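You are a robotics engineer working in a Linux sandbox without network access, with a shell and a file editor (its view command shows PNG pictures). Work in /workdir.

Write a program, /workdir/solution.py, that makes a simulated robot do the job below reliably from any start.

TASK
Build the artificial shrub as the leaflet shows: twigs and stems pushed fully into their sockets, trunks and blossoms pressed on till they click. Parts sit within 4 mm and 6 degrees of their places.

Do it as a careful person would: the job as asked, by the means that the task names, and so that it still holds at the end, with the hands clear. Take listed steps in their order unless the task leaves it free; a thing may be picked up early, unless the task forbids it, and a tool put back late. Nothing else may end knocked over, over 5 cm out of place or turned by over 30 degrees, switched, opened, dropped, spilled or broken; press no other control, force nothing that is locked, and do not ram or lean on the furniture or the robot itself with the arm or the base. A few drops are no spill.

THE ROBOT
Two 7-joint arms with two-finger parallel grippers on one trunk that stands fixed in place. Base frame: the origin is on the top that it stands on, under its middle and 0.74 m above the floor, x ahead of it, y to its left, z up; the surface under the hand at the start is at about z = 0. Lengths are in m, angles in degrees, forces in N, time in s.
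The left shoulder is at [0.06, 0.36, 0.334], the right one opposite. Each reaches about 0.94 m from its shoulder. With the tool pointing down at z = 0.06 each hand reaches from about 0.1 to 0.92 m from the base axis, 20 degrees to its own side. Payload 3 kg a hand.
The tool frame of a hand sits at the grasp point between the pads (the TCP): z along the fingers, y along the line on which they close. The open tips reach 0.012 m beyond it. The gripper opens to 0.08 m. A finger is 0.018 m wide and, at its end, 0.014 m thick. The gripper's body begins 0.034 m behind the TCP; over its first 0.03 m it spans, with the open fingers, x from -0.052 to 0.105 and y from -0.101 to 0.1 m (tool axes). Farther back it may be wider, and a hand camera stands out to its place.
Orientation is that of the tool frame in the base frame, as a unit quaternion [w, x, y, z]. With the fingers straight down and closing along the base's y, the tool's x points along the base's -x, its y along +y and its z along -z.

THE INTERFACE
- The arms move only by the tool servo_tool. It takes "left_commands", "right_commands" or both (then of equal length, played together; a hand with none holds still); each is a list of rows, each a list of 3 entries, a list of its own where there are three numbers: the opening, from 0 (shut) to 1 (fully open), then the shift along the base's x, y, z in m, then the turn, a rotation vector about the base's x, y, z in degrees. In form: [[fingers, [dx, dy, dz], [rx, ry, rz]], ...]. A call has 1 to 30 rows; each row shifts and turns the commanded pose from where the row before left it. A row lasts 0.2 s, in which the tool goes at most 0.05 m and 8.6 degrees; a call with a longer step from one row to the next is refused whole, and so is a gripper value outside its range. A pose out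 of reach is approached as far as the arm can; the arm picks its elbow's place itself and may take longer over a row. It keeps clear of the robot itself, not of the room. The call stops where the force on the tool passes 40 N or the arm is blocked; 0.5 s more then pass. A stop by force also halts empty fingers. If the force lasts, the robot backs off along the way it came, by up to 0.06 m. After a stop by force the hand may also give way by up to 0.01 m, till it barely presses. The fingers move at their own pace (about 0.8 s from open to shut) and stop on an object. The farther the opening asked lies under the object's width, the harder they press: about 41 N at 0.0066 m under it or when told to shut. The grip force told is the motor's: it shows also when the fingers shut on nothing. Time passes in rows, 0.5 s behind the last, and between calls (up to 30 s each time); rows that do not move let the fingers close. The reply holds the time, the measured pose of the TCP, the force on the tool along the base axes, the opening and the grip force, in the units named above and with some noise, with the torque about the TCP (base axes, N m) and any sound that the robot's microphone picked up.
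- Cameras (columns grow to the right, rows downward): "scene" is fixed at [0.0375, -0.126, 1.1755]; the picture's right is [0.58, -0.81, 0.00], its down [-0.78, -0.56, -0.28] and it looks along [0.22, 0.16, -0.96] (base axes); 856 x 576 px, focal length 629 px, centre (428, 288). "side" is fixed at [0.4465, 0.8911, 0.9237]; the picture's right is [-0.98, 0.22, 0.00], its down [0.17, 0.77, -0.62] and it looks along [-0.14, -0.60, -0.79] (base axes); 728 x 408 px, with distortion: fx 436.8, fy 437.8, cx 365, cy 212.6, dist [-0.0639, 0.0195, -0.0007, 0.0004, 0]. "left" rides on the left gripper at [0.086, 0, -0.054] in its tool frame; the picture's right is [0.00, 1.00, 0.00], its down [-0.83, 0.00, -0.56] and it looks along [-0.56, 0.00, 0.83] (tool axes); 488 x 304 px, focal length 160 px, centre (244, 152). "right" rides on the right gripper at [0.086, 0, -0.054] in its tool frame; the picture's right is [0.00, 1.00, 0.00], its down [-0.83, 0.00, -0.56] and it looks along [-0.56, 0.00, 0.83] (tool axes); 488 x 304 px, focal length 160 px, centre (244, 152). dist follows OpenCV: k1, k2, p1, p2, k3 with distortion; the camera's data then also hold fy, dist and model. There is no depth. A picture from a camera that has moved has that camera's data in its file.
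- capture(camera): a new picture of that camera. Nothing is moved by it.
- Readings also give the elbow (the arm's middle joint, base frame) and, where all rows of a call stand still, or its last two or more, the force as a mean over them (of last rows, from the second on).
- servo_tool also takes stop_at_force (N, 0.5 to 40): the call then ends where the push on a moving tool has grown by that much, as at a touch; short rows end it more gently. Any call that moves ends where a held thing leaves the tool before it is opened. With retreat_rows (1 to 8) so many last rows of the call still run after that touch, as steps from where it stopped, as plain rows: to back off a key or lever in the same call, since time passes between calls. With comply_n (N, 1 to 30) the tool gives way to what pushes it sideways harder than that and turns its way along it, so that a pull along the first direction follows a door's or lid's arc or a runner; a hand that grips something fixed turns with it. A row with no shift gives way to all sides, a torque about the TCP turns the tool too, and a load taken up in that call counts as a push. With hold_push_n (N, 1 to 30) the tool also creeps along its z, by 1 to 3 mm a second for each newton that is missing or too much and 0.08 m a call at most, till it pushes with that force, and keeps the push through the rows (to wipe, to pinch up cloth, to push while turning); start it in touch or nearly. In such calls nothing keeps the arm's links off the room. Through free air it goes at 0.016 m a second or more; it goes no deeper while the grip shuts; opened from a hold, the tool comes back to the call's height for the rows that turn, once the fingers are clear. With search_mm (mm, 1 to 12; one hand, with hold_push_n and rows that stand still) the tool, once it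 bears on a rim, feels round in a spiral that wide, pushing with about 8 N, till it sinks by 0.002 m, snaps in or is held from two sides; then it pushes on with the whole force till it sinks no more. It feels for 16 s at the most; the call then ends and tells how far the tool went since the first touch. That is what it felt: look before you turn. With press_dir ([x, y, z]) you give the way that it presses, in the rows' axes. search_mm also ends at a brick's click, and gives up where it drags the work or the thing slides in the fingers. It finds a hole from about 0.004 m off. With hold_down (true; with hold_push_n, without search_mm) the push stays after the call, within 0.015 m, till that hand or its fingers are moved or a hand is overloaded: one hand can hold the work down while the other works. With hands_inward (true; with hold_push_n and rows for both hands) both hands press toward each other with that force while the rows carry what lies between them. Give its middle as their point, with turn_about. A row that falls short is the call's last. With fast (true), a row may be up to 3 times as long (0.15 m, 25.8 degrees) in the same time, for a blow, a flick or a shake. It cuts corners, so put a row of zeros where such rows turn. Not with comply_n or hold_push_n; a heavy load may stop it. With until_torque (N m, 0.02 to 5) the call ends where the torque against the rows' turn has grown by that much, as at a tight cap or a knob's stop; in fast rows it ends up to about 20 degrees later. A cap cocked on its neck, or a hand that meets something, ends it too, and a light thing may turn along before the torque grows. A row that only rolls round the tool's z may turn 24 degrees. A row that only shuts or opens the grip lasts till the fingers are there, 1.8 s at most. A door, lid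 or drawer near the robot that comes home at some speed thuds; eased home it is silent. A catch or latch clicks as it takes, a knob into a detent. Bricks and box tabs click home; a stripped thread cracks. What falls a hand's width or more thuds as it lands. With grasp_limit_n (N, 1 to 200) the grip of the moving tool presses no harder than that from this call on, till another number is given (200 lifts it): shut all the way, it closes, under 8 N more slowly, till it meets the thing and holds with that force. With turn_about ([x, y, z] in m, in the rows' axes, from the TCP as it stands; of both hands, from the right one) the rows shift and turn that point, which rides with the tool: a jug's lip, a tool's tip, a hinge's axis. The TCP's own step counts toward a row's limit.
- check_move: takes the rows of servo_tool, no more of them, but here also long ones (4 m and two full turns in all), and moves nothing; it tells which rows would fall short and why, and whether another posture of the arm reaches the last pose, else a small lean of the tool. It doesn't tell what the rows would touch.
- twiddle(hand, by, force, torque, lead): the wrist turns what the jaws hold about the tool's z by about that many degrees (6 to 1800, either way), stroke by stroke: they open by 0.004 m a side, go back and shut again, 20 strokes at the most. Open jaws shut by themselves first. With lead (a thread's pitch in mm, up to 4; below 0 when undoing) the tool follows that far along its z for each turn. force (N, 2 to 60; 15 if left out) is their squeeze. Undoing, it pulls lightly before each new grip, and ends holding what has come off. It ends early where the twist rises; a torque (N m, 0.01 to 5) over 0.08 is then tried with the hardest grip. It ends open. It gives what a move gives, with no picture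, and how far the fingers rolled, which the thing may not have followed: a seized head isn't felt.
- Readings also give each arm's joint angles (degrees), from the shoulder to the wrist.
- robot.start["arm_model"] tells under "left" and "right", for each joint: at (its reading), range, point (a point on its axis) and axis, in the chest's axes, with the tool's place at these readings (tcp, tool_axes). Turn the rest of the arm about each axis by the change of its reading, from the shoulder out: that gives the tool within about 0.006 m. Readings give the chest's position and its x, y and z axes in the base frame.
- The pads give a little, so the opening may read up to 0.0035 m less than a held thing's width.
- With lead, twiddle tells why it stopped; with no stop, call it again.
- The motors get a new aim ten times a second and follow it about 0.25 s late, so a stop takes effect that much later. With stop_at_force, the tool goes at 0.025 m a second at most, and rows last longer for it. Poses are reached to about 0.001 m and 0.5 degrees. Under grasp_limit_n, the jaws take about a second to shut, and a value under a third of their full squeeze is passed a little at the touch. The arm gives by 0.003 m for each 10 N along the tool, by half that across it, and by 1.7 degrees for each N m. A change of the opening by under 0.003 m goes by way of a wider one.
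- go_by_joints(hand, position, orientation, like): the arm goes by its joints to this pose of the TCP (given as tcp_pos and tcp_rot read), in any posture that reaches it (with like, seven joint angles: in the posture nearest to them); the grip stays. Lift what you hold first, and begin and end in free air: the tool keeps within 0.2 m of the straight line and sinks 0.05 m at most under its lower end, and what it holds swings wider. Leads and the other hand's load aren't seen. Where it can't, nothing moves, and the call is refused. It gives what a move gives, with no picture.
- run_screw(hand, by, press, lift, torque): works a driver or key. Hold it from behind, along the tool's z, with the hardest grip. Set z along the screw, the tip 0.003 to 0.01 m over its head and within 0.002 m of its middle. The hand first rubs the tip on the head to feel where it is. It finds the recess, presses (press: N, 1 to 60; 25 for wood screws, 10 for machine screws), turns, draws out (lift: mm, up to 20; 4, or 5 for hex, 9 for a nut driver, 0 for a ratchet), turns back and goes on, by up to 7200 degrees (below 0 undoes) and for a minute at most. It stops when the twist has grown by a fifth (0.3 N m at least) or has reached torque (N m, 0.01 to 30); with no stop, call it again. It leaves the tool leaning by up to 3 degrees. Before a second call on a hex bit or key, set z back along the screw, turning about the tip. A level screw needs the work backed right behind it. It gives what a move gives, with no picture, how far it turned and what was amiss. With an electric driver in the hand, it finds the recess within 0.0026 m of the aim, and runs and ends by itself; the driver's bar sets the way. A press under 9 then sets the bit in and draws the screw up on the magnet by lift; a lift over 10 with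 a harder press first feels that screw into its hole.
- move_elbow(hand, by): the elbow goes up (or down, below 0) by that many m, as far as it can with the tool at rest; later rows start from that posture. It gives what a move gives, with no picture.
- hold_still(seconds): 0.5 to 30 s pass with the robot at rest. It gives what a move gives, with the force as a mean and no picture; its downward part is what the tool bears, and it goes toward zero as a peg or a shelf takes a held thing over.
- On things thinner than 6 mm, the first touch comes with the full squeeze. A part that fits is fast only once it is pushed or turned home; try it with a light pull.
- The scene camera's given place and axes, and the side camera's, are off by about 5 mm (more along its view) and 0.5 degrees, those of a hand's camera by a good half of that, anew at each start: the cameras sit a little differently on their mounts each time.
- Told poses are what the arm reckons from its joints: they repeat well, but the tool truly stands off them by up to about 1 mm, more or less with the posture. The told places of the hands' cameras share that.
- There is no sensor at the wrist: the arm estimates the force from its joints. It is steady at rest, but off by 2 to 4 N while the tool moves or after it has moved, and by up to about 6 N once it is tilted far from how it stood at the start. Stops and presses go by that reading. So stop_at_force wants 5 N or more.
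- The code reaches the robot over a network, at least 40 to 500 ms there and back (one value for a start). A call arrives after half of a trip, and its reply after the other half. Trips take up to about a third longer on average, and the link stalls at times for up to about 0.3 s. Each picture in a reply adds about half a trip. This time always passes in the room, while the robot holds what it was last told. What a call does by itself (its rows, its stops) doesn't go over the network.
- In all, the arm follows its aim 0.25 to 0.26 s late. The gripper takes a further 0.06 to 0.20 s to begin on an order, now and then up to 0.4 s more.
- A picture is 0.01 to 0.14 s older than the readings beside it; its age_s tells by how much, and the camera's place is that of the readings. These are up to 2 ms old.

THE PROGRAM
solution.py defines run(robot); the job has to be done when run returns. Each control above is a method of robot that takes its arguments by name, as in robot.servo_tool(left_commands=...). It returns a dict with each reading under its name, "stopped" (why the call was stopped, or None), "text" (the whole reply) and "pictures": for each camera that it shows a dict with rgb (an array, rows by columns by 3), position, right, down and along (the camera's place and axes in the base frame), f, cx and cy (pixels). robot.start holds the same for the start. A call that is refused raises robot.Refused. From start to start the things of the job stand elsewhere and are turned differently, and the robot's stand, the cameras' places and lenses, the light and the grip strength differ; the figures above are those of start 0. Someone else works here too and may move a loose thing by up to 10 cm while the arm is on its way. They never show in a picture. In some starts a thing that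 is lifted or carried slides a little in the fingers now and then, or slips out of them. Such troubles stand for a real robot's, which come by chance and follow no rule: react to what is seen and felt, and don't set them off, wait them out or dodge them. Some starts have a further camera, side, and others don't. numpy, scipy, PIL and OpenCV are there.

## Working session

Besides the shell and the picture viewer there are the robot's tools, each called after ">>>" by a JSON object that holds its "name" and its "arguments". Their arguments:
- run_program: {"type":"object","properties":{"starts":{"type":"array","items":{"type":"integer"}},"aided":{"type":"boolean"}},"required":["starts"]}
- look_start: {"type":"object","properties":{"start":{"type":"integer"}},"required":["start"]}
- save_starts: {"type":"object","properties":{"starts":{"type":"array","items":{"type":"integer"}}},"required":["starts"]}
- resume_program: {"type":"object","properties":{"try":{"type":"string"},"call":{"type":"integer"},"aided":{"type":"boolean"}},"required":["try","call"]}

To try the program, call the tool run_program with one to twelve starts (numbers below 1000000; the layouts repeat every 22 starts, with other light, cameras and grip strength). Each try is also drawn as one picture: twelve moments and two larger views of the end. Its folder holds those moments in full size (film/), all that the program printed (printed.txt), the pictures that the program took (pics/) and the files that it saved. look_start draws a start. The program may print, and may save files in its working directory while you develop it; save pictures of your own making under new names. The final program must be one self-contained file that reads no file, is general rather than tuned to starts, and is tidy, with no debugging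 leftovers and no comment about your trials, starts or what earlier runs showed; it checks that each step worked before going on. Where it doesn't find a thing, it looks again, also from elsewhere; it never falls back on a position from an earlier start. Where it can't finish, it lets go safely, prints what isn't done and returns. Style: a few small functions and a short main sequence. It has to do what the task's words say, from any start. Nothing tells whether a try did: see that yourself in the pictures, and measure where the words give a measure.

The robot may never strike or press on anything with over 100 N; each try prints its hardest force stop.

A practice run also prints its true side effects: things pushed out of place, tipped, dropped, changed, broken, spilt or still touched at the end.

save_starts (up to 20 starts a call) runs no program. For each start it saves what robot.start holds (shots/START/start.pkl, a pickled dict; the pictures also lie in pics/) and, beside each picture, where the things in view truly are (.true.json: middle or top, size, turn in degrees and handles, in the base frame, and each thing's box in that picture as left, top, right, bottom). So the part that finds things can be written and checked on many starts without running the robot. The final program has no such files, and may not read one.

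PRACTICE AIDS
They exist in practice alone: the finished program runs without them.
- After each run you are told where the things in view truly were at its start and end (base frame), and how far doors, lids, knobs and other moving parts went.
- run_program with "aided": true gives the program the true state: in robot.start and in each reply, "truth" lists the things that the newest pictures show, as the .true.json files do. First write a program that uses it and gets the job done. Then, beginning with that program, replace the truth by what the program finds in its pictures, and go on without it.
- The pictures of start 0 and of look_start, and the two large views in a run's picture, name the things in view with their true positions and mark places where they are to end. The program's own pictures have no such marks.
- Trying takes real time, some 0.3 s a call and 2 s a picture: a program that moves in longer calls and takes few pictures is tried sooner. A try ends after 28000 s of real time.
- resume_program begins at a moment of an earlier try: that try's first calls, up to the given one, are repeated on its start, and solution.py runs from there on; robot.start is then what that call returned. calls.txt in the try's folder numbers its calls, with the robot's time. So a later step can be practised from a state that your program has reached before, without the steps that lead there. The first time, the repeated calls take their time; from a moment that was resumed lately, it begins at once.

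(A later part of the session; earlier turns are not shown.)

```bash
cd /workdir && cat src/3_arms.py
```

```text
# ---------------------------------------------------------------- the arms

DOWN = turn(Y, 180)
LEAST_WRIST_BEND = 6
STIFFNESS = 3000
BERTH = 0.029
LEVERS = np.radians([0.65, 0.65, 0.5, 0.55, 0.35, 0.35, 0.12])
Plan = namedtuple('Plan', 'cost posture tag')
UPPER_ARM, FOREARM, WRIST_TO_TCP = np.array([[0.0825, 0, 0.316], [-0.0825, 0, 0.384], [-0.088, 0, 0.207]])
POLE = np.vstack([np.linspace((-0.015, 0, 0.08, 0.025), (-0.17, 0, 0.8, 0.025), 24), (-0.15, 0, 0.88, 0.12),
                  np.linspace((-0.12, 0, 0.087, 0.03), (0.052, 0, 0.087, 0.03), 9), (0, 0, 0.02, 0.055), (0, 0, 0.05, 0.045)])


def about(axis, radians):
    """Rotation matrices about one axis."""
    (x, y, z), radians = axis, radians[:, None, None]
    cross = np.array([(0, -z, y), (z, 0, -x), (-y, x, 0)])
    return np.eye(3) + np.sin(radians) * cross + (1 - np.cos(radians)) * (cross @ cross)


def camera_pose(picture):
    pose = shift(*picture['position'])
    pose[:3, :3] = Rotation.from_matrix(np.transpose([picture[k] for k in ('right', 'down', 'along')])).as_matrix()
    return pose


def hand_balls(width):
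    """The hand as balls (x, y, z, radius) in the tool frame."""
    balls = [(x, y, -0.046, 0.013) for x in (-0.008, 0.008) for y in np.linspace(-0.09, 0.09, 11)]
    balls += [(0, y, -0.063, 0.026) for y in np.linspace(-0.078, 0.078, 7)]
    balls += [(0, y, -0.088, 0.03) for y in np.linspace(-0.075, 0.075, 7)]
    balls += [(-0.038, 0, -0.056, 0.019), (-0.038, 0, -0.072, 0.019), (0.093, 0, -0.065, 0.019),
              (0.066, 0, -0.076, 0.009), (0.048, 0, -0.083, 0.009), (0, 0.07, -0.125, 0.03), (0, -0.07, -0.125, 0.03)]
    balls += [(0, 0, z, 0.048) for z in (-0.14, -0.175, -0.21, -0.25)]
    for side in (-1, 1):
        balls += [(x, side * (width / 2 + 0.007), z, 0.0072) for x in (-0.003, 0.003) for z in (0.0055, -0.004)]
        balls += [(0, side * (width / 2 + 0.013), -0.016, 0.011), (0, side * (width / 2 + 0.017), -0.027, 0.012)]
    return np.array(balls)


@functools.cache
def part_balls(kind):
    points = thin_out(CLOUDS[kind], 0.01)
    return np.c_[points, np.full(len(points), 0.002)]


def gap_between(a, b):
    """Least gap between two sets of balls; the first may be a stack of sets."""
    distance = np.sqrt(np.maximum((a[..., :3] ** 2).sum(-1)[..., None] + (b[..., :3] ** 2).sum(-1)[..., None, :]
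                                  - 2 * a[..., :3] @ np.swapaxes(b[..., :3], -1, -2), 0))
    return (distance - a[..., 3, None] - b[..., None, :, 3]).min((-1, -2))


class Obstacles:
    """What a hand has to keep clear of: the table, the room round it, points on things, and the rest of the robot.

    The berths are a little wider than is needed, the more so round the robot, so some of them may be dared.
    """

    def __init__(self, points, balls, floor, dared):
        self.tree = cKDTree(points, compact_nodes=False, balanced_tree=False)
        self.balls, self.floor, self.dared = balls, floor, dared

    def gap(self, balls):
        x, y, z, radius = np.moveaxis(balls, -1, 0)
        things = self.tree.query(balls[..., :3], eps=0.05, distance_upper_bound=0.1)[0] - 0.001 + self.dared / 5
        room = np.maximum(np.minimum(0.47 - abs(x - 0.32), 0.9 - abs(y)), z - 0.3)
        return (np.minimum(np.minimum(things, room), z - self.floor + 0.002) - radius).min(-1)


class Arm:
    def __init__(self, robot, name):
        self.robot, self.name = robot, name
        model = robot.start['arm_model'][name]
        self.low, self.high = np.array(model['range'], float).T
        self.low[5] = LEAST_WRIST_BEND
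        self.shoulder = np.add(robot.start['chest position'], model['point'][0])
        self.mirror = np.sign(model['axis'][0][2])
        self.signs = np.where(np.arange(7) % 2, 1, self.mirror)
        self.opening, self.load, self.grey, self.slack, self.clicked = 1.0, None, None, play(), False
        self.grip = play(self)
        self.read(robot.start)
        self.aim = self.pose
        self.camera = Frame(inverse(self.pose) @ camera_pose(robot.start['pictures'][name]), self)

    def at(self, view=None):
        """The tool's true pose: the told one, with the slack by which it is off in this posture."""
        pose, slack = view.tools[self] if view else (self.pose, self.slack)
        return pose @ slack.local

    def chain(self, view=None):
        return [(view.tools[self][1] if view else self.slack, self.at(view))]

    def read(self, reply):
        self.pose = shift(*reply[self.name + '_tcp_pos'])
        self.pose[:3, :3] = Rotation.from_quat(np.roll(reply[self.name + '_tcp_rot'], -1)).as_matrix()
        self.joints = np.array(reply[self.name + '_joint angles'])
        self.width = reply[self.name + '_grip_width']
        self.force = np.array(reply[self.name + '_contact_force'])
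        return reply

    def postures(self, pose):
        """All joint angles that reach the pose, on a grid of the last joint."""
        a7 = np.radians(np.arange(self.low[6] + 2, self.high[6], 4)) * self.mirror
        r6 = pose[:3, :3] @ about(Z, -a7)
        wrist = pose[:3, 3] - r6 @ WRIST_TO_TCP - self.shoulder
        l1, l2 = np.linalg.norm(UPPER_ARM), np.linalg.norm(FOREARM)
        with np.errstate(invalid='ignore', divide='ignore'):
            a4 = (np.arccos(((wrist ** 2).sum(1) - l1 ** 2 - l2 ** 2) / (2 * l1 * l2))
                  + np.arcsin(UPPER_ARM[0] / l1) - np.arcsin(FOREARM[0] / l2))
            ux = UPPER_ARM[0] * np.cos(a4) - UPPER_ARM[2] * np.sin(a4) + FOREARM[0]
            uz = UPPER_ARM[0] * np.sin(a4) + UPPER_ARM[2] * np.cos(a4) + FOREARM[2]
            v = np.einsum('nji,nj->ni', r6, wrist)
            a5 = np.arcsin(-v[:, 1] / ux)
        found = np.flatnonzero(np.isfinite(a5))
        if not len(found):
            return np.empty((0, 7))
        a5 = np.r_[a5[found], np.pi - a5[found]]
        a4, a7, r6, ux, uz, v = (value[np.r_[found, found]] for value in (a4, a7, r6, ux, uz, v))
        a6 = np.arctan2(ux * np.cos(a5), uz) - np.arctan2(v[:, 0], v[:, 2])
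        r3 = r6 @ about(Y, -a6) @ about(Z, -a5) @ about(Y, -a4)
        a1, a2 = np.arctan2(r3[:, 1, 2], r3[:, 0, 2]), np.arccos(np.clip(r3[:, 2, 2], -1, 1))
        a3 = np.arctan2(r3[:, 2, 1], -r3[:, 2, 0])
        q = np.vstack([np.c_[a1, a2, a3, a4, a5, a6, a7], np.c_[a1 + np.pi, -a2, a3 + np.pi, a4, a5, a6, a7]])
        middle = (self.low + self.high) / 2
        q = (np.degrees(q) * self.signs - middle + 180) % 360 - 180 + middle
        return q[self.leeway(q) > 3]

    def leeway(self, q):
        return np.minimum(q - self.low, self.high - q).min(-1)

    def body(self, q):
        """For each row of joint angles: the tool's pose, and balls for the column, upper arm and forearm."""
        a = np.radians(np.atleast_2d(q)) * self.signs
        r2 = about(Z, a[:, 0]) @ about(Y, a[:, 1])
        r3 = r2 @ about(Z, a[:, 2])
        r4 = r3 @ about(Y, a[:, 3])
        r5 = r4 @ about(Z, a[:, 4])
        r6 = r5 @ about(Y, a[:, 5])
        shoulder = np.tile(self.shoulder, (len(a), 1))
        elbow = shoulder + r3 @ UPPER_ARM
        wrist = elbow + r4 @ FOREARM
        tool = np.tile(np.eye(4), (len(a), 1, 1))
        tool[:, :3, :3], tool[:, :3, 3] = r6 @ about(Z, a[:, 6]), wrist + r6 @ WRIST_TO_TCP

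        def balls(origin, axes, *rows):
            rows = np.array(rows) * (1, self.mirror, 1, 1)
            return np.dstack([origin[:, None] + rows[:, :3] @ np.swapaxes(axes, 1, 2), np.tile(rows[:, 3], (len(a), 1))])

        column = balls(shoulder, np.tile(np.eye(3), (len(a), 1, 1)), (-0.068, 0.008, -0.3, 0.082),
                       (0.007, 0.006, -0.282, 0.073), (0.005, 0.006, -0.228, 0.075), (0, 0, -0.173, 0.06))
        turret = balls(shoulder, about(Z, a[:, 0]), (0, -0.012, -0.112, 0.06), (0, -0.005, -0.055, 0.066),
                       (0, -0.073, 0, 0.055), (0, 0.073, 0, 0.055), (0, 0, 0, 0.06))
        upper = np.hstack([balls(shoulder, r2, (0, 0.03, 0.07, 0.056), (0, 0, 0.13, 0.06), (0, 0, 0.19, 0.06)),
                           balls(elbow, r3, (-0.06, 0, -0.07, 0.062), (0, -0.055, 0, 0.06), (0, 0.055, 0, 0.06),
                                 (0, 0, 0, 0.06))])
        fore = np.hstack([balls(wrist, r5, (0, 0, -0.3, 0.064), (0, 0, -0.24, 0.062), (0, 0.03, -0.19, 0.055),
                                (0, 0.07, -0.14, 0.04), (0, 0.08, -0.1, 0.04), (0, 0.08, -0.05, 0.042),
                                (0, 0.073, 0, 0.052), (0, -0.006, -0.004, 0.058)),
                          balls(wrist, r6, (-0.045, 0, 0, 0.052))])
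        return tool, np.hstack([column, turret]), upper, fore

    def held(self):
        """The load's pose in the tool frame."""
        return self.grip.local @ self.load.local

    def own_balls(self):
        """The hand and its load as balls in the tool frame."""
        hand = hand_balls(self.width)
        return np.vstack([hand, placed(self.held(), part_balls(self.load.kind))]) if self.load else hand

    def all_balls(self, joints, berth=0.0):
        """The arm and the hand as balls, those of the arm larger by the berth."""
        tool, *links = self.body(joints)
        balls = np.hstack([*links, placed(tool, hand_balls(self.width))])[0]
        balls[balls[:, 3] >= 0.04, 3] += berth
        return balls

    def gaps(self, q, balls, obstacles):
        """For each row of joint angles: the gaps from the balls on the tool and from the links to things, and to the robot.

        Gaps to the robot itself have their margins taken off already, and so count tenfold.
        """
        tool, column, upper, fore = self.body(q)
        hand = placed(tool, balls)
        own = np.min([gap_between(np.hstack([upper, fore, hand]), obstacles.balls) - 0.004,
                      gap_between(hand, np.hstack([column, upper])) - BERTH, gap_between(fore[:, 2:], column) - BERTH,
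                      gap_between(hand[:, balls[:, 2] > -0.12], fore[:, :6]) + 0.02], axis=0) + obstacles.dared
        return np.c_[obstacles.gap(hand), obstacles.gap(np.hstack([upper[:, 3:], fore])) - 0.012, 10 * own]

    def plan(self, poses, balls, obstacles, margin, tag=None):
        """The best way through poses that follow each other closely, or None."""
        room = obstacles.gap(placed(np.array(poses), balls)).min()
        if room > margin and len(poses) > 1:
            room = min(room, obstacles.gap(placed(np.linspace(poses[:-1], poses[1:], 5)[1:-1], balls)).min())
        q = self.postures(poses[0]) if room > margin else ()
        if not len(q):
            return None
        cost = np.abs(q - self.joints).mean(1) / 200 - self.body(q)[2][:, -1, 2] + 60 * max(0.012 - room, 0)
        chain = [q]
        for pose in poses[1:]:
            options = self.postures(pose)
            if not len(options):
                return None
            distance = np.abs(q[:, None] - options).max(-1)
            q = options[distance.argmin(1)]
            cost += np.where(distance.min(1) > 30, np.inf, distance.min(1) / 100)
            chain.append(q)
        chain = np.array(chain)
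        cost += np.maximum(20 - self.leeway(chain).min(0), 0) ** 2 / 200
        best = [i for i in np.argsort(cost)[:48:3] if np.isfinite(cost[i])]
        for some in filter(None, (best[:2], best[2:])):
            gaps = self.gaps(chain[:, some].reshape(-1, 7), balls, obstacles).reshape(len(poses), -1, 3).min((0, 2))
            costs = cost[some] + 20 * np.maximum(min(room, 0.03) - gaps, 0) + np.where(gaps > margin, 0, np.inf)
            if np.isfinite(costs.min()):
                return Plan(costs.min(), chain[0, some[costs.argmin()]], tag)
        return None

    def stray(self, q):
        """A random posture near this one: either with any joints turned, or with the tool raised and hardly turned."""
        if RANDOM.random() < 0.5:
            return RANDOM.normal(q, RANDOM.choice((8, 20, 50)))
        here, *nudged = self.body(np.vstack([q, q + np.eye(7)]))[0]
        slopes = np.transpose([np.r_[(pose - here)[:3, 3], rotation_between(here, pose) / 300] for pose in nudged])
        way = RANDOM.normal((0, 0, 0.05, 0, 0, 0), 0.02)
        return q + slopes.T @ np.linalg.solve(slopes @ slopes.T + 1e-7 * np.eye(6), way)

    def route(self, goal, obstacles, effort):
        """Joint waypoints to the goal, by growing a tree from each end and shortening what they find."""
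        balls, ends = self.own_balls(), np.array([self.joints, goal])
        end_gaps = self.gaps(ends, balls, obstacles) - 0.002

        def advance(a, b):
            """The farthest point on the line from a to b that is reached with the margin."""
            q = np.linspace(a, b, int(joint_distance(a, b) / 0.015) + 2)
            needed = np.minimum((end_gaps + 5 * margin * joint_distance(q[:, None], ends)[..., None]).min(1), margin)
            for i in range(1, len(q), 8):
                blocked = (self.gaps(q[i:i + 8], balls, obstacles) < needed[i:i + 8]).any(1)
                if blocked.any():
                    return q[i + blocked.argmax() - 1]
            return b

        trees = [[[ends[0]]], [[ends[1]]]]
        aim = ends[0]
        for step in range(effort):
            margin, paths = max(0.03 - step / 10000, 0.008), []
            for tree in trees[::1 if step % 2 else -1]:
                paths.append(tree[joint_distance(np.array([path[-1] for path in tree]), aim).argmin()])
                aim, wanted = advance(paths[-1][-1], aim), aim
                if joint_distance(aim, paths[-1][-1]) > 0:
                    tree.append(paths[-1] + [aim])
            if aim is wanted:
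                way = paths[0] + [aim] + paths[1][::-1]
                log('  route', step) if step > 60 else 0  #dbg
                return shorten(way if step % 2 else way[::-1], lambda a, b: advance(a, b) is b)[1:]
            tree = trees[step % 2]
            aim = np.clip(self.stray(tree[RANDOM.integers(len(tree))][-1]), self.low + 4, self.high - 4)
        raise NoWay(f'there is no free way for the {self.name} arm')

    def travel(self, goal, obstacles, effort=5000):
        """Go by the joints to a posture, round the obstacles."""
        for _ in range(8):
            if all(self.follow(q, obstacles) for q in self.route(goal, obstacles, effort)):
                return
            if np.abs(self.body(goal)[0][0] - self.pose).max() < 0.015:
                return
        raise NoWay(f'the {self.name} arm did not get to its place')

    def follow(self, goal, obstacles):
        """Hop along the line to a posture, in shorter hops near things. Tells whether the arm kept to the line."""
        path = np.linspace(self.joints, goal, int(np.abs(goal - self.joints).max() / 5) + 2)
        tools, _, _, forearms = self.body(path)
        room = obstacles.gap(placed(tools, self.own_balls()))
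        at = 0
        while at < len(path) - 1:
            end = at + 1
            while end + 1 < len(path) and is_direct(tools[at:end + 2, :3, 3]) and 5 * (end - at) < 20 + 1200 * room[at:end + 2].min():
                end += 1
            while not self.hop(tools[end], path[end]):
                if end == at + 1:
                    self.move(tools[end], 0.04)
                    break
                end = (at + end + 1) // 2
            at = end
            if np.abs(self.body(self.joints)[3] - forearms[at]).max() > 0.03:
                log('off', self.name, path[at].round(), self.joints.round())  #dbg
                return False
        return True

    def hop(self, pose, like):
        """Go by the joints to a pose, in a posture like this one. Tells whether the robot agreed to."""
        try:
            reply = self.robot.go_by_joints(hand=self.name, position=pose[:3, 3].tolist(), like=like.tolist(),
                                            orientation=np.roll(Rotation.from_matrix(pose[:3, :3]).as_quat(), 1).tolist())
        except self.robot.Refused:
            log('refused', self.joints, like.round())  #dbg
            return False
        self.slack, self.aim = play(), pose
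        self.take_in(reply)
        return True

    def take_in(self, reply, may_stop=False):
        self.read(reply)
        self.clicked |= 'snap' in reply['text']
        if reply['stopped']:
            self.aim = self.pose
            if not may_stop:
                raise Trouble(f'the {self.name} arm was stopped')
        return reply

    def servo(self, way, spin=0 * Z, rows=1, **options):
        """Shift and turn the commanded pose, in equal rows."""
        steps = np.diff(np.round(np.linspace(0 * Z, way, rows + 1), 4), axis=0)
        spins = np.diff(np.round(np.linspace(0 * Z, spin, rows + 1), 1), axis=0)
        commands = [[self.opening, step.tolist(), spin.tolist()] for step, spin in zip(steps, spins)]
        place = self.aim[:3, 3] + steps.sum(0)
        self.aim = turn(spins.sum(0), 1) @ self.aim
        self.aim[:3, 3] = place
        return self.take_in(self.robot.servo_tool(**{self.name + '_commands': commands}, **options), 'stop_at_force' in options)

    def move(self, pose, step):
        """Move the tool straight through free air to a told pose. Returns by how much it missed."""
        way, spin = pose[:3, 3] - self.aim[:3, 3], rotation_between(self.aim, pose)
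        self.servo(way, spin, int(min(max(np.linalg.norm(way) / step, np.linalg.norm(spin) / 6) + 1, 30)))
        miss = max(np.linalg.norm(self.lag()), np.linalg.norm(rotation_between(self.aim, self.pose)) / 600)
        if miss > 0.0012:
            log('    miss', (self.lag() * 1000).round(1), rotation_between(self.aim, self.pose).round(1))  #dbg
            self.aim = self.pose
        return miss

    def glide(self, pose, step=0.03):
        """Move the tool straight through free air, and make sure that it got there."""
        pose = pose @ inverse(self.slack.local)
        if self.move(pose, step) > 0.0012 and self.move(pose, step) > 0.004:
            raise Trouble(f'the {self.name} arm fell short')

    def lag(self):
        """How far the tool is held back from where it was told to go."""
        return self.aim[:3, 3] - self.pose[:3, 3]

    def set_fingers(self, width, **options):
        self.opening = float(np.clip(width / 0.08, 0, 1))
        return self.servo(0 * Z, **options)


def cheapest(options):
    return min(filter(None, options), key=lambda option: option.cost, default=None)


def joint_distance(a, b):
    return np.linalg.norm((a - b) * LEVERS, axis=-1)


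def is_direct(path):
    """Whether a hop may take this path of the tool."""
    strays = np.linalg.norm(path - np.linspace(path[0], path[-1], len(path)), axis=1).max()
    return strays < 0.1 and path[:, 2].min() > min(path[0, 2], path[-1, 2]) - 0.03


def placed(poses, balls):
    """The balls of a frame at its pose, or at each of its poses."""
    centres = balls[:, :3] @ np.swapaxes(poses[..., :3, :3], -1, -2) + poses[..., None, :3, 3]
    return np.concatenate([centres, 0 * centres[..., :1] + balls[:, 3:]], -1)


def shorten(way, free):
    for _ in range(2):
        dense = [q for a, b in zip(way, way[1:]) for q in (a, (a + b) / 2)] + [way[-1]]
        way, at = [dense[0]], 0
        while at < len(dense) - 1:
            at = next(i for i in range(len(dense) - 1, at, -1) if i == at + 1 or free(dense[at], dense[i]))
            way.append(dense[at])
        way.reverse()
    return way
```

```bash
cd /workdir && cat src/7_planning.py && cat src/2_parts.py
```

```text
# ---------------------------------------------------------------- planning

EXTRA_OPENING, APPROACH, RUN_UP, MARGIN = 0.02, 0.055, 0.03, 0.003
Grasp = namedtuple('Grasp', 'pose width cost extra', defaults=[0, EXTRA_OPENING])
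Pick = namedtuple('Pick', 'cost thing arm grasp posture seat', defaults=[None])
ALL_ROUND, ACROSS, ALONG, DIAGONAL = range(0, 360, 15), (0, 180), (90, 270), range(45, 360, 90)
ASKEW = [heading + off for heading in ALONG for off in (15, -15, 30, -30)]
# Where each part may be held: the height, how far the TCP stays short of the axis, the headings, and the width there.
# By its top a part can be put in. Held askew it is only carried; held by its foot it is passed to the other hand.
HANDLES = {
    'top': {'ring': [(0.018, 0, ALL_ROUND, 0.055)],
            'lower': [(0.095, 0, ALONG, 0.0206)],
            'twig': [(0.133, 0, ALONG, 0.0235), (0.145, 0, DIAGONAL, 0.023)],
            'upper': [(0.07, 0, ALL_ROUND, 0.015), (0.074, 0.005, ALL_ROUND, 0.015), (0.072, 0.008, ALONG, 0.015)],
            'stem': [(0.081, 0, ALL_ROUND, 0.01), (0.081, 0.005, ALL_ROUND, 0.01)],
            'blossom': [(0.019, 0, ALL_ROUND, 0.044), (0.017, 0.007, ALL_ROUND, 0.044)]},
    'askew': {'lower': [(0.097, 0, ASKEW, 0.0255)], 'twig': [(0.145, 0, DIAGONAL, 0.023)]},
    'foot': {'lower': [(0.025, 0.004, ALL_ROUND, 0.023), (0.01, 0.004, ACROSS, 0.008), (0.01, 0.004, ALONG, 0.013)],
             'twig': [(0.032, 0.004, ALL_ROUND, 0.012), (0.038, 0.007, ALL_ROUND, 0.012)],
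             'upper': [(0.004, 0.005, ALONG, 0.013), (0.004, 0.005, ACROSS, 0.008), (0.026, 0.005, ALL_ROUND, 0.018)],
             'stem': [(0.032, 0.005, ALL_ROUND, 0.012), (0.035, 0.007, ALL_ROUND, 0.012)],
             'blossom': [(0.001, 0.004, ALL_ROUND, 0.023)]}}
# The handles with the tilts of the hand against the part's axis, in the order in which they are tried.
BY_TOP = [('top', tilts) for tilts in ((0, 15), (30,), (45,), (60,))]
ANYHOW = BY_TOP + [('askew', (0, 15, 30, 45, 60)), ('foot', (90, 105, 120)), ('foot', (135, 150, 165, 180)),
                   ('top', (75, 90)), ('foot', (45, 60, 75)), ('askew', (75, 90))]


def backed(pose, distance):
    return pose @ shift(z=-distance)


def bulk(kind, pose):
    """How wide the part is where the fingers pass on their way to this grasp."""
    x, y, z = carry(inverse(pose), CLOUDS[kind]).T
    return 2 * abs(y[(abs(x) < 0.0105) & (z < 0.0125)]).max()


@functools.cache
def grasp_families(kind, end, tilts):
    """The grasps at this end of a part with the hand tilted so, in families that are alike at the seat."""
    families = {}
    for rank, (height, short, headings, width) in enumerate(HANDLES[end].get(kind, ())):
        def pose_at(heading, tilt):
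            return backed(shift(z=height) @ turn(Z, heading) @ DOWN @ turn(Y, tilt), short)

        balls, handle = hand_balls(width), bulk(kind, pose_at(headings[0], 0)) if end == 'top' else width
        for heading, tilt in itertools.product(headings, {*tilts, *np.negative(tilts)} - {-180}):
            pose = pose_at(heading, tilt)
            body = placed(pose, balls[balls[:, 2] < -0.03])
            foot_in_sight = end != 'top' or abs(inverse(pose)[0, 3]) < 0.1
            if foot_in_sight and bulk(kind, pose) < handle + 0.004 and gap_between(body, part_balls(kind)) > -0.002:
                key = rank, tilt, heading % 180 * (kind in KEYED and end == 'top')
                hidden = max(np.sin(np.radians(tilt + 32)) * (-1 if end == 'foot' else 1) - 0.75, 0)
                families.setdefault(key, []).append(Grasp(pose, width, abs(tilt) / 50 * (end != 'foot') + 10 * hidden + rank))
    return list(families.values())


def pinches(kind):
    """Grasps at random places of a part where the pads meet it from opposite sides."""
    cloud = thin_out(np.vstack([fill(corners, 0.002) for _, corners in SHAPES[kind]]), 0.002)
    for spin in Rotation.random(40000, RANDOM).as_rotvec(degrees=True):
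        pose = backed(shift(*RANDOM.choice(cloud)) @ turn(spin, 1), 0.004)
        x, y, z = carry(inverse(pose), cloud).T
        passed, on_pad = y[(abs(x) < 0.0105) & (z < 0.0125)], (abs(x) < 0.007) & (abs(z) < 0.009)
        low, high, pad = y[on_pad].min(), y[on_pad].max(), np.c_[x, z][on_pad]
        if 0.007 < high - low < 0.06 and np.ptp(passed) < high - low + 0.002:
            skew = np.linalg.norm(pad[y[on_pad] < low + 0.001][:, None] - pad[y[on_pad] > high - 0.001], axis=2).min()
            grasp = Grasp(pose @ shift(y=(low + high) / 2), high - low, extra=0.012)
            hand = placed(grasp.pose, hand_balls(grasp.width + grasp.extra))
            if skew < 0.002 + grasp.width / 5 and gap_between(hand, part_balls(kind)) > -0.002:
                yield grasp


def way_up(thing):
    """The shift that frees a part from where it stands."""
    pose = thing.at()
    in_hole = thing.sunk or pose[2, 3] > 0.004 and pose[2, 2] > 0.9
    return shift(*(0.028 * pose[:3, 2] if in_hole else 0.012 * Z))


def best_pick(arm, thing, family, obstacles):
    """The best way to take a part with a grasp of this family, or None."""
    tools = thing.at() @ np.array([grasp.pose for grasp in family])
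    balls, picks = hand_balls(family[0].width + family[0].extra), []
    room = obstacles.gap(placed(tools, balls))
    for i in np.argsort(-room + RANDOM.uniform(0, 0.004, len(tools))):
        tool, grasp = tools[i], family[i]
        if len(picks) == 4 or room[i] < MARGIN or any(a is arm and np.abs(g.pose - grasp.pose).max() < 0.2 for a, g in thing.tried):
            continue
        away = backed(way_up(thing) @ tool, APPROACH)
        plan = arm.plan([backed(tool, APPROACH), tool, way_up(thing) @ tool, away], balls, obstacles, MARGIN)
        if plan and obstacles.gap(placed(away @ inverse(grasp.pose), part_balls(thing.kind))) > 0:
            picks.append(Pick(plan.cost + grasp.cost, thing, arm, grasp, plan.posture))
    return cheapest(picks)


def easiest_pick(cell, thing, tiers, arms=None, without=(), **options):
    """A way to take a part with a grasp of the first tier that has one, or None."""
    obstacles = {arm: cell.obstacles(arm, [thing, *without], **options) for arm in arms or cell.arms}
    picks = (cheapest(best_pick(arm, thing, family, obstacles[arm]) for arm in obstacles
                      for family in grasp_families(thing.kind, *tier)) for tier in tiers)
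    return next(filter(None, picks), None)


def place_plan(arm, kind, seat, grasp, obstacles, margin=MARGIN):
    """The best way to put a part that is held so into its seat, tagged with the part's spin, or None."""
    depth, balls, plans = JOINTS[kind].depth, hand_balls(grasp.width + EXTRA_OPENING), []
    for spin in ACROSS if kind in KEYED else ALL_ROUND:
        poses = [seat.at() @ turn(Z, spin) @ shift(z=z) @ grasp.pose for z in (depth + RUN_UP, depth, 0)]
        plans.append(arm.plan(poses + [backed(poses[-1], APPROACH)], balls, obstacles, margin - 0.003 * (kind == 'ring'), spin))
    return cheapest(plans)


def seat_for(cell, arm):
    """The hardest of the open seats that the load can be brought to as it is held, or None."""
    grasp, obstacles = Grasp(inverse(arm.held()), arm.width), cell.obstacles(arm)
    plans = {seat: place_plan(arm, arm.load.kind, seat, grasp, obstacles) for seat in open_seats(cell.things, arm.load.kind)}
    return max(filter(plans.get, plans), key=lambda seat: plans[seat].cost, default=None)


def choose(cell, things, tiers=BY_TOP):
    """The pick and seat for the next step, with the hand as little tilted as can be.

    Where there is a choice of parts, the hardest seat comes first.
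    """
    kind = things[0].kind
    seats, found = open_seats(cell.things, kind), []
    obstacles = {(arm, thing): cell.obstacles(arm, [thing]) for arm in cell.arms for thing in things}
    for tier in tiers:
        options = {seat: [] for seat in seats}
        for arm, family in itertools.product(cell.arms, grasp_families(kind, *tier) if seats else ()):
            pick = cheapest(best_pick(arm, thing, family, obstacles[arm, thing]) for thing in things)
            for seat in seats if pick else ():
                if plan := place_plan(arm, kind, seat, pick.grasp, obstacles[arm, pick.thing]):
                    options[seat].append(pick._replace(cost=pick.cost + plan.cost, seat=seat))
        found += [cheapest(options[seat]) for seat in seats if options[seat]]
        seats = [seat for seat in seats if not options[seat]]
    return max(found, key=lambda pick: pick.cost, default=None)


def is_hemmed_in(cell, thing):
    """Whether a loose part will be hard to get at beside the shrub when its turn comes."""
    kinds = PARTS[:PARTS.index(thing.kind) + 1]
    ghosts = [Thing(ghost.kind, ghost.at() @ turn(Z, spin) @ np.diag((1.2, 1.2, 1.1, 1)))
              for ghost in yet_to_come(cell.things) if ghost.kind in kinds for spin in (0, 45, 90)]
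    then = dict(without=cell.loose(*kinds), also=ghosts)
    if easiest_pick(cell, thing, BY_TOP[:2], **then):
        return False
    return bool(easiest_pick(cell, thing, BY_TOP[:2])) or not easiest_pick(cell, thing, BY_TOP[2:], **then)


def any_pick(cell, thing, without=()):
    """A way to take a part by any of its handles, if need be closer by things than usual, or None."""
    picks = (easiest_pick(cell, thing, ANYHOW, without=without, dared=dared) for dared in (0, 0.005, 0.012))
    return next(filter(None, picks), None)


def pinch_pick(cell, thing, without=()):
    """A way to take a part none of whose handles can be got at, or None."""
    obstacles = {arm: cell.obstacles(arm, [thing, *without], dared=0.012) for arm in cell.arms}
    picks = (best_pick(arm, thing, [grasp], obstacles[arm]) for grasp in pinches(thing.kind) for arm in cell.arms)
    return cheapest(itertools.islice(filter(None, picks), 12))


def in_the_way(cell, thing, find_pick):
    """A neighbour that has to go before this part can be taken, or None."""
    near = cell.parts_near(thing, 0.25)
    if near and find_pick(cell, thing, near):
        return next((near[i] for i in range(len(near)) if find_pick(cell, thing, near[:i + 1])), None)
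    return None


def free_spots(cell, arm):
    """Places on the table within the arm's reach that have room round them, the best first."""
    middle = cell.planter().at()[:3, 3]
    spots = np.mgrid[0.12:0.6:0.03, -0.48:0.5:0.03].reshape(2, -1).T + (0, middle[1])
    points = np.vstack([thing.cloud() for thing in cell.things + yet_to_come(cell.things) if thing is not arm.load])
    room = cKDTree(points[:, :2]).query(spots)[0]
    for foot in [a.shoulder for a in cell.arms] + [POLE[0]]:
        room = np.minimum(room, np.linalg.norm(spots - foot[:2], axis=1) - 0.13)
    merit = np.minimum(room, 0.11) - 0.1 * np.linalg.norm(spots - middle[:2], axis=1) - 0.2 * np.maximum(0.3 - spots[:, 0], 0)
    return [spots[i] for i in np.argsort(-merit) if room[i] > 0.05 and np.linalg.norm(spots[i] - arm.shoulder[:2]) < 0.85]


def aside_plans(cell, arm):
    """Ways to set the load down on the table, tagged with the tool's pose: upright, else with the hand pointing down."""
    obstacles, spots, balls = cell.obstacles(arm), free_spots(cell, arm), hand_balls(arm.width + EXTRA_OPENING)
    lowest = min(carry(DOWN @ arm.held(), CORNERS[arm.load.kind])[:, 2].min(), -0.016)
    for tool, spot in itertools.product((inverse(arm.held()), shift(z=-lowest) @ DOWN), spots):
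        tools = [shift(*spot) @ turn(Z, spin) @ tool for spin in ALL_ROUND[::2]]
        if plan := cheapest(arm.plan([shift(z=RUN_UP) @ t, t, backed(t, APPROACH)], balls, obstacles, MARGIN, t) for t in tools):
            yield plan


def offer_plans(cell, arm):
    """Ways to hold the load out toward the other arm, high over the table, the best first."""
    obstacles, side = cell.obstacles(arm), np.sign(arm.shoulder[1])
    poses = [shift(0.42, 0, 0.42) @ turn(X, side * lean) @ turn(Z, spin) for lean in (50, 90) for spin in ALL_ROUND[::3]]
    plans = [arm.plan([pose @ inverse(arm.held())], arm.own_balls(), obstacles, 0.03) for pose in poses]
    return sorted(filter(None, plans), key=lambda plan: plan.cost)


# ---------------------------------------------------------------- the parts
# Each part's frame has its origin at the lower end and z along its axis.

def branch(heading, lean, radius, height):
    """Frame at the mouth of a socket, with z pointing out of it."""
    return turn(Z, heading) @ shift(radius, 0, height) @ turn(Y, lean)


def sockets(mouths):
    return [piece for mouth in mouths for piece in
            (('brown', tube(-35, 6.7, 0, 7.85, mouth)), ('black', tube(0, 4.3, 0.05, 4.3, mouth)))]


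TWIG_MOUTHS = [branch(h, 62, 0.0349, 0.0546) for h in (0, 180)] + [branch(h, 52, 0.0309, 0.088) for h in (90, 270)]
STEM_MOUTHS = [branch(h, 48, 0.0294, 0.0504) for h in (0, 180)] + [shift(z=0.0797)]
PAGE = shift(y=-0.0965) @ turn(X, -29.5)
FIGURES = [(x, 9, (102, 152)) for x in (-152, -50, 51)] + [(-100, 12, (18, 80)), (102, 5, (20, 80)),
                                                          (102, 32, (44, 54)), (43, 38, (90, 96))]
SLOT = box((-6.7, 6.7), (-4.3, 4.3), (80,))
SHAFT = (0, 3.8), (21.6, 3.8), (21.6, 5.9), (45.4, 5.8), (52, 2.7)

PARTS = 'ring', 'lower', 'twig', 'upper', 'stem', 'blossom'
KEYED, SQUAT, LEAFY = ('lower', 'upper'), ('ring', 'blossom'), ('twig', 'stem')
SHAPES = {
    'planter': [('grey', tube(0, 55, 66, 67, sides=32)), ('brown', tube(68.5, 61, 68.6, 61, sides=32)),
                ('yellow', tube(68.6, 11.9, 80, 11.9)), ('black', SLOT)]
    + [('grey', piece) for piece in hoop([(61, 68.6), (61, 70), (66.8, 70), (66.8, 66)], 32)],
    'ring': [('green', piece) for piece in hoop([(15.5, 0), (15.5, 13.6), (26.9, 13.6), (29, 8.5), (28, 0)], 16)],
    'lower': [('grey', box((-6.5, 6.5), (-4, 4), (0, 22))), ('black', box((-6.9, 6.9), (-4.4, 4.4), (106,)))]
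    + lathe('brown', (22, 11.9), (31, 10.4), (81, 9.6), (86, 11.4), (106, 11.3)) + sockets(TWIG_MOUTHS),
    'upper': [('grey', box((-6.6, 6.6), (-4.1, 4.1), (0, 16))), ('black', tube(0, 4.3, 0.05, 4.3, STEM_MOUTHS[2]))]
    + lathe('brown', (16, 10.3), (22, 9.1), (55, 7.8), (79.7, 7.6)) + sockets(STEM_MOUTHS[:2]),
    'twig': lathe('brown', *SHAFT, (112, 2.7)) + leaves(0, 54, 38.7, 77.2, 24.3, 4.9)
    + leaves(90, 65.8, 39.5, 98, 27.6, 5.5) + leaves(0, 81.4, 37.6, 119.3, 28.7, 5.9)
    + leaves(90, 95.2, 32.2, 135.4, 27.6, 5.7) + leaves(0, 107.6, 17.5, 153.3, 25.4, 5.4),
    'stem': lathe('green', *SHAFT, (73.8, 2.7), (77.4, 5.5), (79.3, 5.5)) + lathe('grey', (79.3, 3), (88.5, 3))
    + leaves(0, 52.9, 36, 62.5, 20.1, 3.7) + leaves(90, 59.6, 34.8, 65.7, 19.1, 3.5),
    'blossom': lathe('green', (0, 11.5), (14.6, 11)) + lathe('pink', (14, 18), (17.2, 22.7), (24.1, 16.2))
    + lathe('yellow', (26.2, 4.2), (28, 2.7)),
    'twig block': [('wood', box((x, x + 40), (-25, 25), (0, 26))) for x in range(-160, 160, 40)],
    'stem block': [('wood', box((x, x + 46), (-25, 25), (0, 26))) for x in range(-115, 115, 46)],
    'trunk block': [('wood', box((x, x + 34), (-35, 35), (0, 30))) for x in range(-85, 85, 34)],
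    'leaflet': [('grey', carry(PAGE, box((x, x + 35), (0,), (z, z + 38)))) for x in range(-210, 210, 35) for z in range(0, 304, 38)]
    + [('ink', carry(PAGE, box((x - w, x + w), (0,), zs))) for x, w, zs in FIGURES],
}
CLOUDS = {kind: thin_out(np.vstack([fill(c, 0.003) for _, c in shape]), 0.003) for kind, shape in SHAPES.items()}
# Parts that are easily knocked over are given more room.
PADDED = {kind: thin_out(np.vstack([CLOUDS[kind] + 0.005 * way for way in (X, Y, Z, -X, -Y)]), 0.003) for kind in KEYED + LEAFY}
CORNERS = {kind: np.vstack([corners for _, corners in shape]) for kind, shape in SHAPES.items()}
ENDS = {kind: np.cumsum([len(corners) for _, corners in shape]) for kind, shape in SHAPES.items()}
Joint = namedtuple('Joint', 'host seats depth')
# For each part: what it goes into or onto, its seats there, and over how long a way it is engaged.
JOINTS = {'ring': Joint('planter', [shift(z=0.0668)], 0.0135),
          'lower': Joint('planter', [shift(z=0.0584)], 0.022),
          'twig': Joint('lower', [mouth @ shift(z=-0.0191) for mouth in TWIG_MOUTHS], 0.0202),
          'upper': Joint('lower', [shift(z=0.09)], 0.016),
          'stem': Joint('upper', [mouth @ shift(z=-0.0191) for mouth in STEM_MOUTHS], 0.0202),
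          'blossom': Joint('stem', [shift(z=0.0803)], 0.009)}


class Thing(Frame):
    def __init__(self, kind, local, parent=None):
        super().__init__(local, parent)
        self.kind, self.sunk, self.seat, self.tried, self.moves = kind, 0.0, None, [], 0

    def cloud(self, padded=False):
        return carry(self.at(), (PADDED if padded and self.kind in PADDED and not self.parent else CLOUDS)[self.kind])

    def middle(self):
        return carry(self.at(), CLOUDS[self.kind].mean(0))

    def mount(self, seat, spin):
        """Note that the part is in this seat."""
        self.seat, self.parent = seat, seat.parent
        self.local = self.home = seat.local @ turn(Z, spin)
        self.sunk = 0 if self.kind in SQUAT else JOINTS[self.kind].depth + 0.002

    def loosen(self):
        """Note that the part is neither held nor seated."""
        self.local, self.parent, self.seat, self.home = self.at(), None, None, None

    def stands(self):
        """Whether it stands upright on the table. If so, its pose is made exactly so."""
        if self.parent or abs(self.local[2, 3]) > 0.005 or angle(self.local[:3, 2], Z) > (12 if self.kind in SQUAT else 5):
            return False
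        middle = carry(self.local, CLOUDS[self.kind].mean(0)[2] * Z)
        self.local = shift(*middle[:2]) @ turn(Z, np.degrees(np.arctan2(*self.local[1::-1, 0])))
        return True

    def with_riders(self, things):
        """This thing and all that is built on it."""
        return [thing for thing in things if thing is self or self in dict(thing.chain())]


def open_seats(things, kind):
    """The empty seats for a kind of part, on the planter and on what is built already."""
    hosts = [thing for thing in things if thing.kind == JOINTS[kind].host and (thing.seat or thing.kind == 'planter')]
    return [Frame(seat, host) for host in hosts for seat in JOINTS[kind].seats
            if not any(thing.seat and thing.parent is host and thing.seat.local is seat for thing in things)]


def yet_to_come(things):
    """Stand-ins for the parts that the shrub still lacks."""
    ghosts = []
    for kind in PARTS:
        for seat in open_seats(things + ghosts, kind):
            ghosts.append(Thing(kind, None))
            ghosts[-1].mount(seat, 0)
    return ghosts
```

```bash
cd /workdir && cat dev/x_pinch.py && cat dev/x_drop.py && cat dev/final.sh dev/b.sh && ls runs | tail -20
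```

```text
# practice only: topple parts at free spots, then take each by a random pinch
def run(robot):
    cell=restore(robot); cell.look_round=lambda *a:[]; globals()['turn_to_slot']=lambda *a:None
    cell.survey(); G=np.random.default_rng()
    for kind in ['twig','twig','stem','stem','blossom','blossom','upper','lower']:
        try:
            t=[t for t in cell.loose(kind) if not t.moves]; t=t[G.integers(len(t))]
            pick=easiest_pick(cell,t,BY_TOP)
            if not pick: continue
            pick_up(cell,pick); arm=pick.arm; plan=next(aside_plans(cell,arm)); arm.travel(plan.posture,cell.obstacles(arm)); t.moves=1
            try: arm.glide(backed(plan.tag,.02)@turn(Y,G.choice([-1,1])*(50 if kind=='blossom' else 25)))
            except Trouble: pass
            let_go(arm)
        except Trouble as e:
            print('prep',e); empty_hands(cell)
    for rnd in range(2):
      cell.survey()
      for t in [t for t in cell.loose(*PARTS) if angle(t.at()[:3,2],Z)>30]:
        pick=pinch_pick(cell,t); stage='pick'
        if not pick: log('RESULT',t.kind,'none'); continue
        g=pick.grasp; d='%s w%.0f at %s y%s z%s tilt %.0f'%(t.kind,g.width*1000,(g.pose[:3,3]*1000).round(),g.pose[:3,1].round(1),(t.at()@g.pose)[:3,2].round(1),angle(t.at()[:3,2],Z))
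        try:
            pick_up(cell,pick); stage='aside'; d+=' got %.0f'%(pick.arm.width*1000)
            plan=next(aside_plans(cell,pick.arm)); pick.arm.travel(plan.posture,cell.obstacles(pick.arm)); stage='down'
            d+=' there %.0f'%(pick.arm.width*1000)
            set_aside(cell,pick.arm); log('RESULT ok',d,'ends %.0f'%angle(t.at()[:3,2],Z))
        except Trouble as e:
            log('RESULT fail',stage,d,[round(a.width*1000) for a in cell.arms],e)
            try: empty_hands(cell)
            except Trouble as e: log('empty',e)
    stand_clear(cell)
# practice only: let parts fall shortly after the lift, to try the recovery
G=np.random.default_rng(); DROP={'picks':0,'at':set(G.choice(15,3,replace=False).tolist()),'wait':None}
_pick_up=pick_up; _hop=Arm.hop
def fall(arm):
    DROP['wait']=None; log('DROP',arm.load.kind,arm.load.at()[:3,3].round(3))
    arm.set_fingers(.08); arm.opening=0.; raise Trouble('dropped on purpose')
def pick_up(cell,pick):
    DROP['wait']=None; _pick_up(cell,pick)
    if DROP['picks'] in DROP['at']: DROP['wait']=int(G.integers(0,3))
    DROP['picks']+=1
    if DROP['wait']==0: fall(pick.arm)
def hop(s,pose,like):
    ok=_hop(s,pose,like)
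    if ok and s.load and DROP['wait']:
        DROP['wait']-=1
        if DROP['wait']==0: fall(s)
    return ok
Arm.hop=hop
#!/bin/bash
# final build
cd /workdir; cat src/*.py | grep -v '#dbg$' | sed 's/  #final$//' > solution.py
python3 -c "import ast;ast.parse(open('solution.py').read())"; grep -n 'log(\|check(\|keep(\|#dbg' solution.py | grep -v 'np.log'; wc solution.py
#!/bin/bash
# dev build; optional: run folder and checkpoint number to resume from, then extra files
cd /workdir; cat src/*.py dev/aid.py dev/hooks.py | grep -v '#final$' > solution.py
if [ -n "$1" ] && [ "$1" != - ]; then python3 - "$1" "$2" <<'P'
import sys,zlib,base64,pickle
b=open('/workdir/runs/%s/ck%02d.pkl'%(sys.argv[1],int(sys.argv[2])),'rb').read()
open('/workdir/solution.py','a').write('RESUME=%r\n'%base64.b64encode(zlib.compress(b))); print('resume at call',pickle.loads(b)['calls'])
P
fi
shift; shift; [ -n "$1" ] && cat "$@" >> solution.py
python3 -c "import ast;ast.parse(open('solution.py').read())"
079_start115
079_start119
079_start120
079_start121
079_start123
079_start126
079_start127
079_start128
079_start129
079_start130
080_start1
081_start4
082_start1
082_start10
082_start13
082_start19
082_start21
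082_start4
082_start5
082_start9
```

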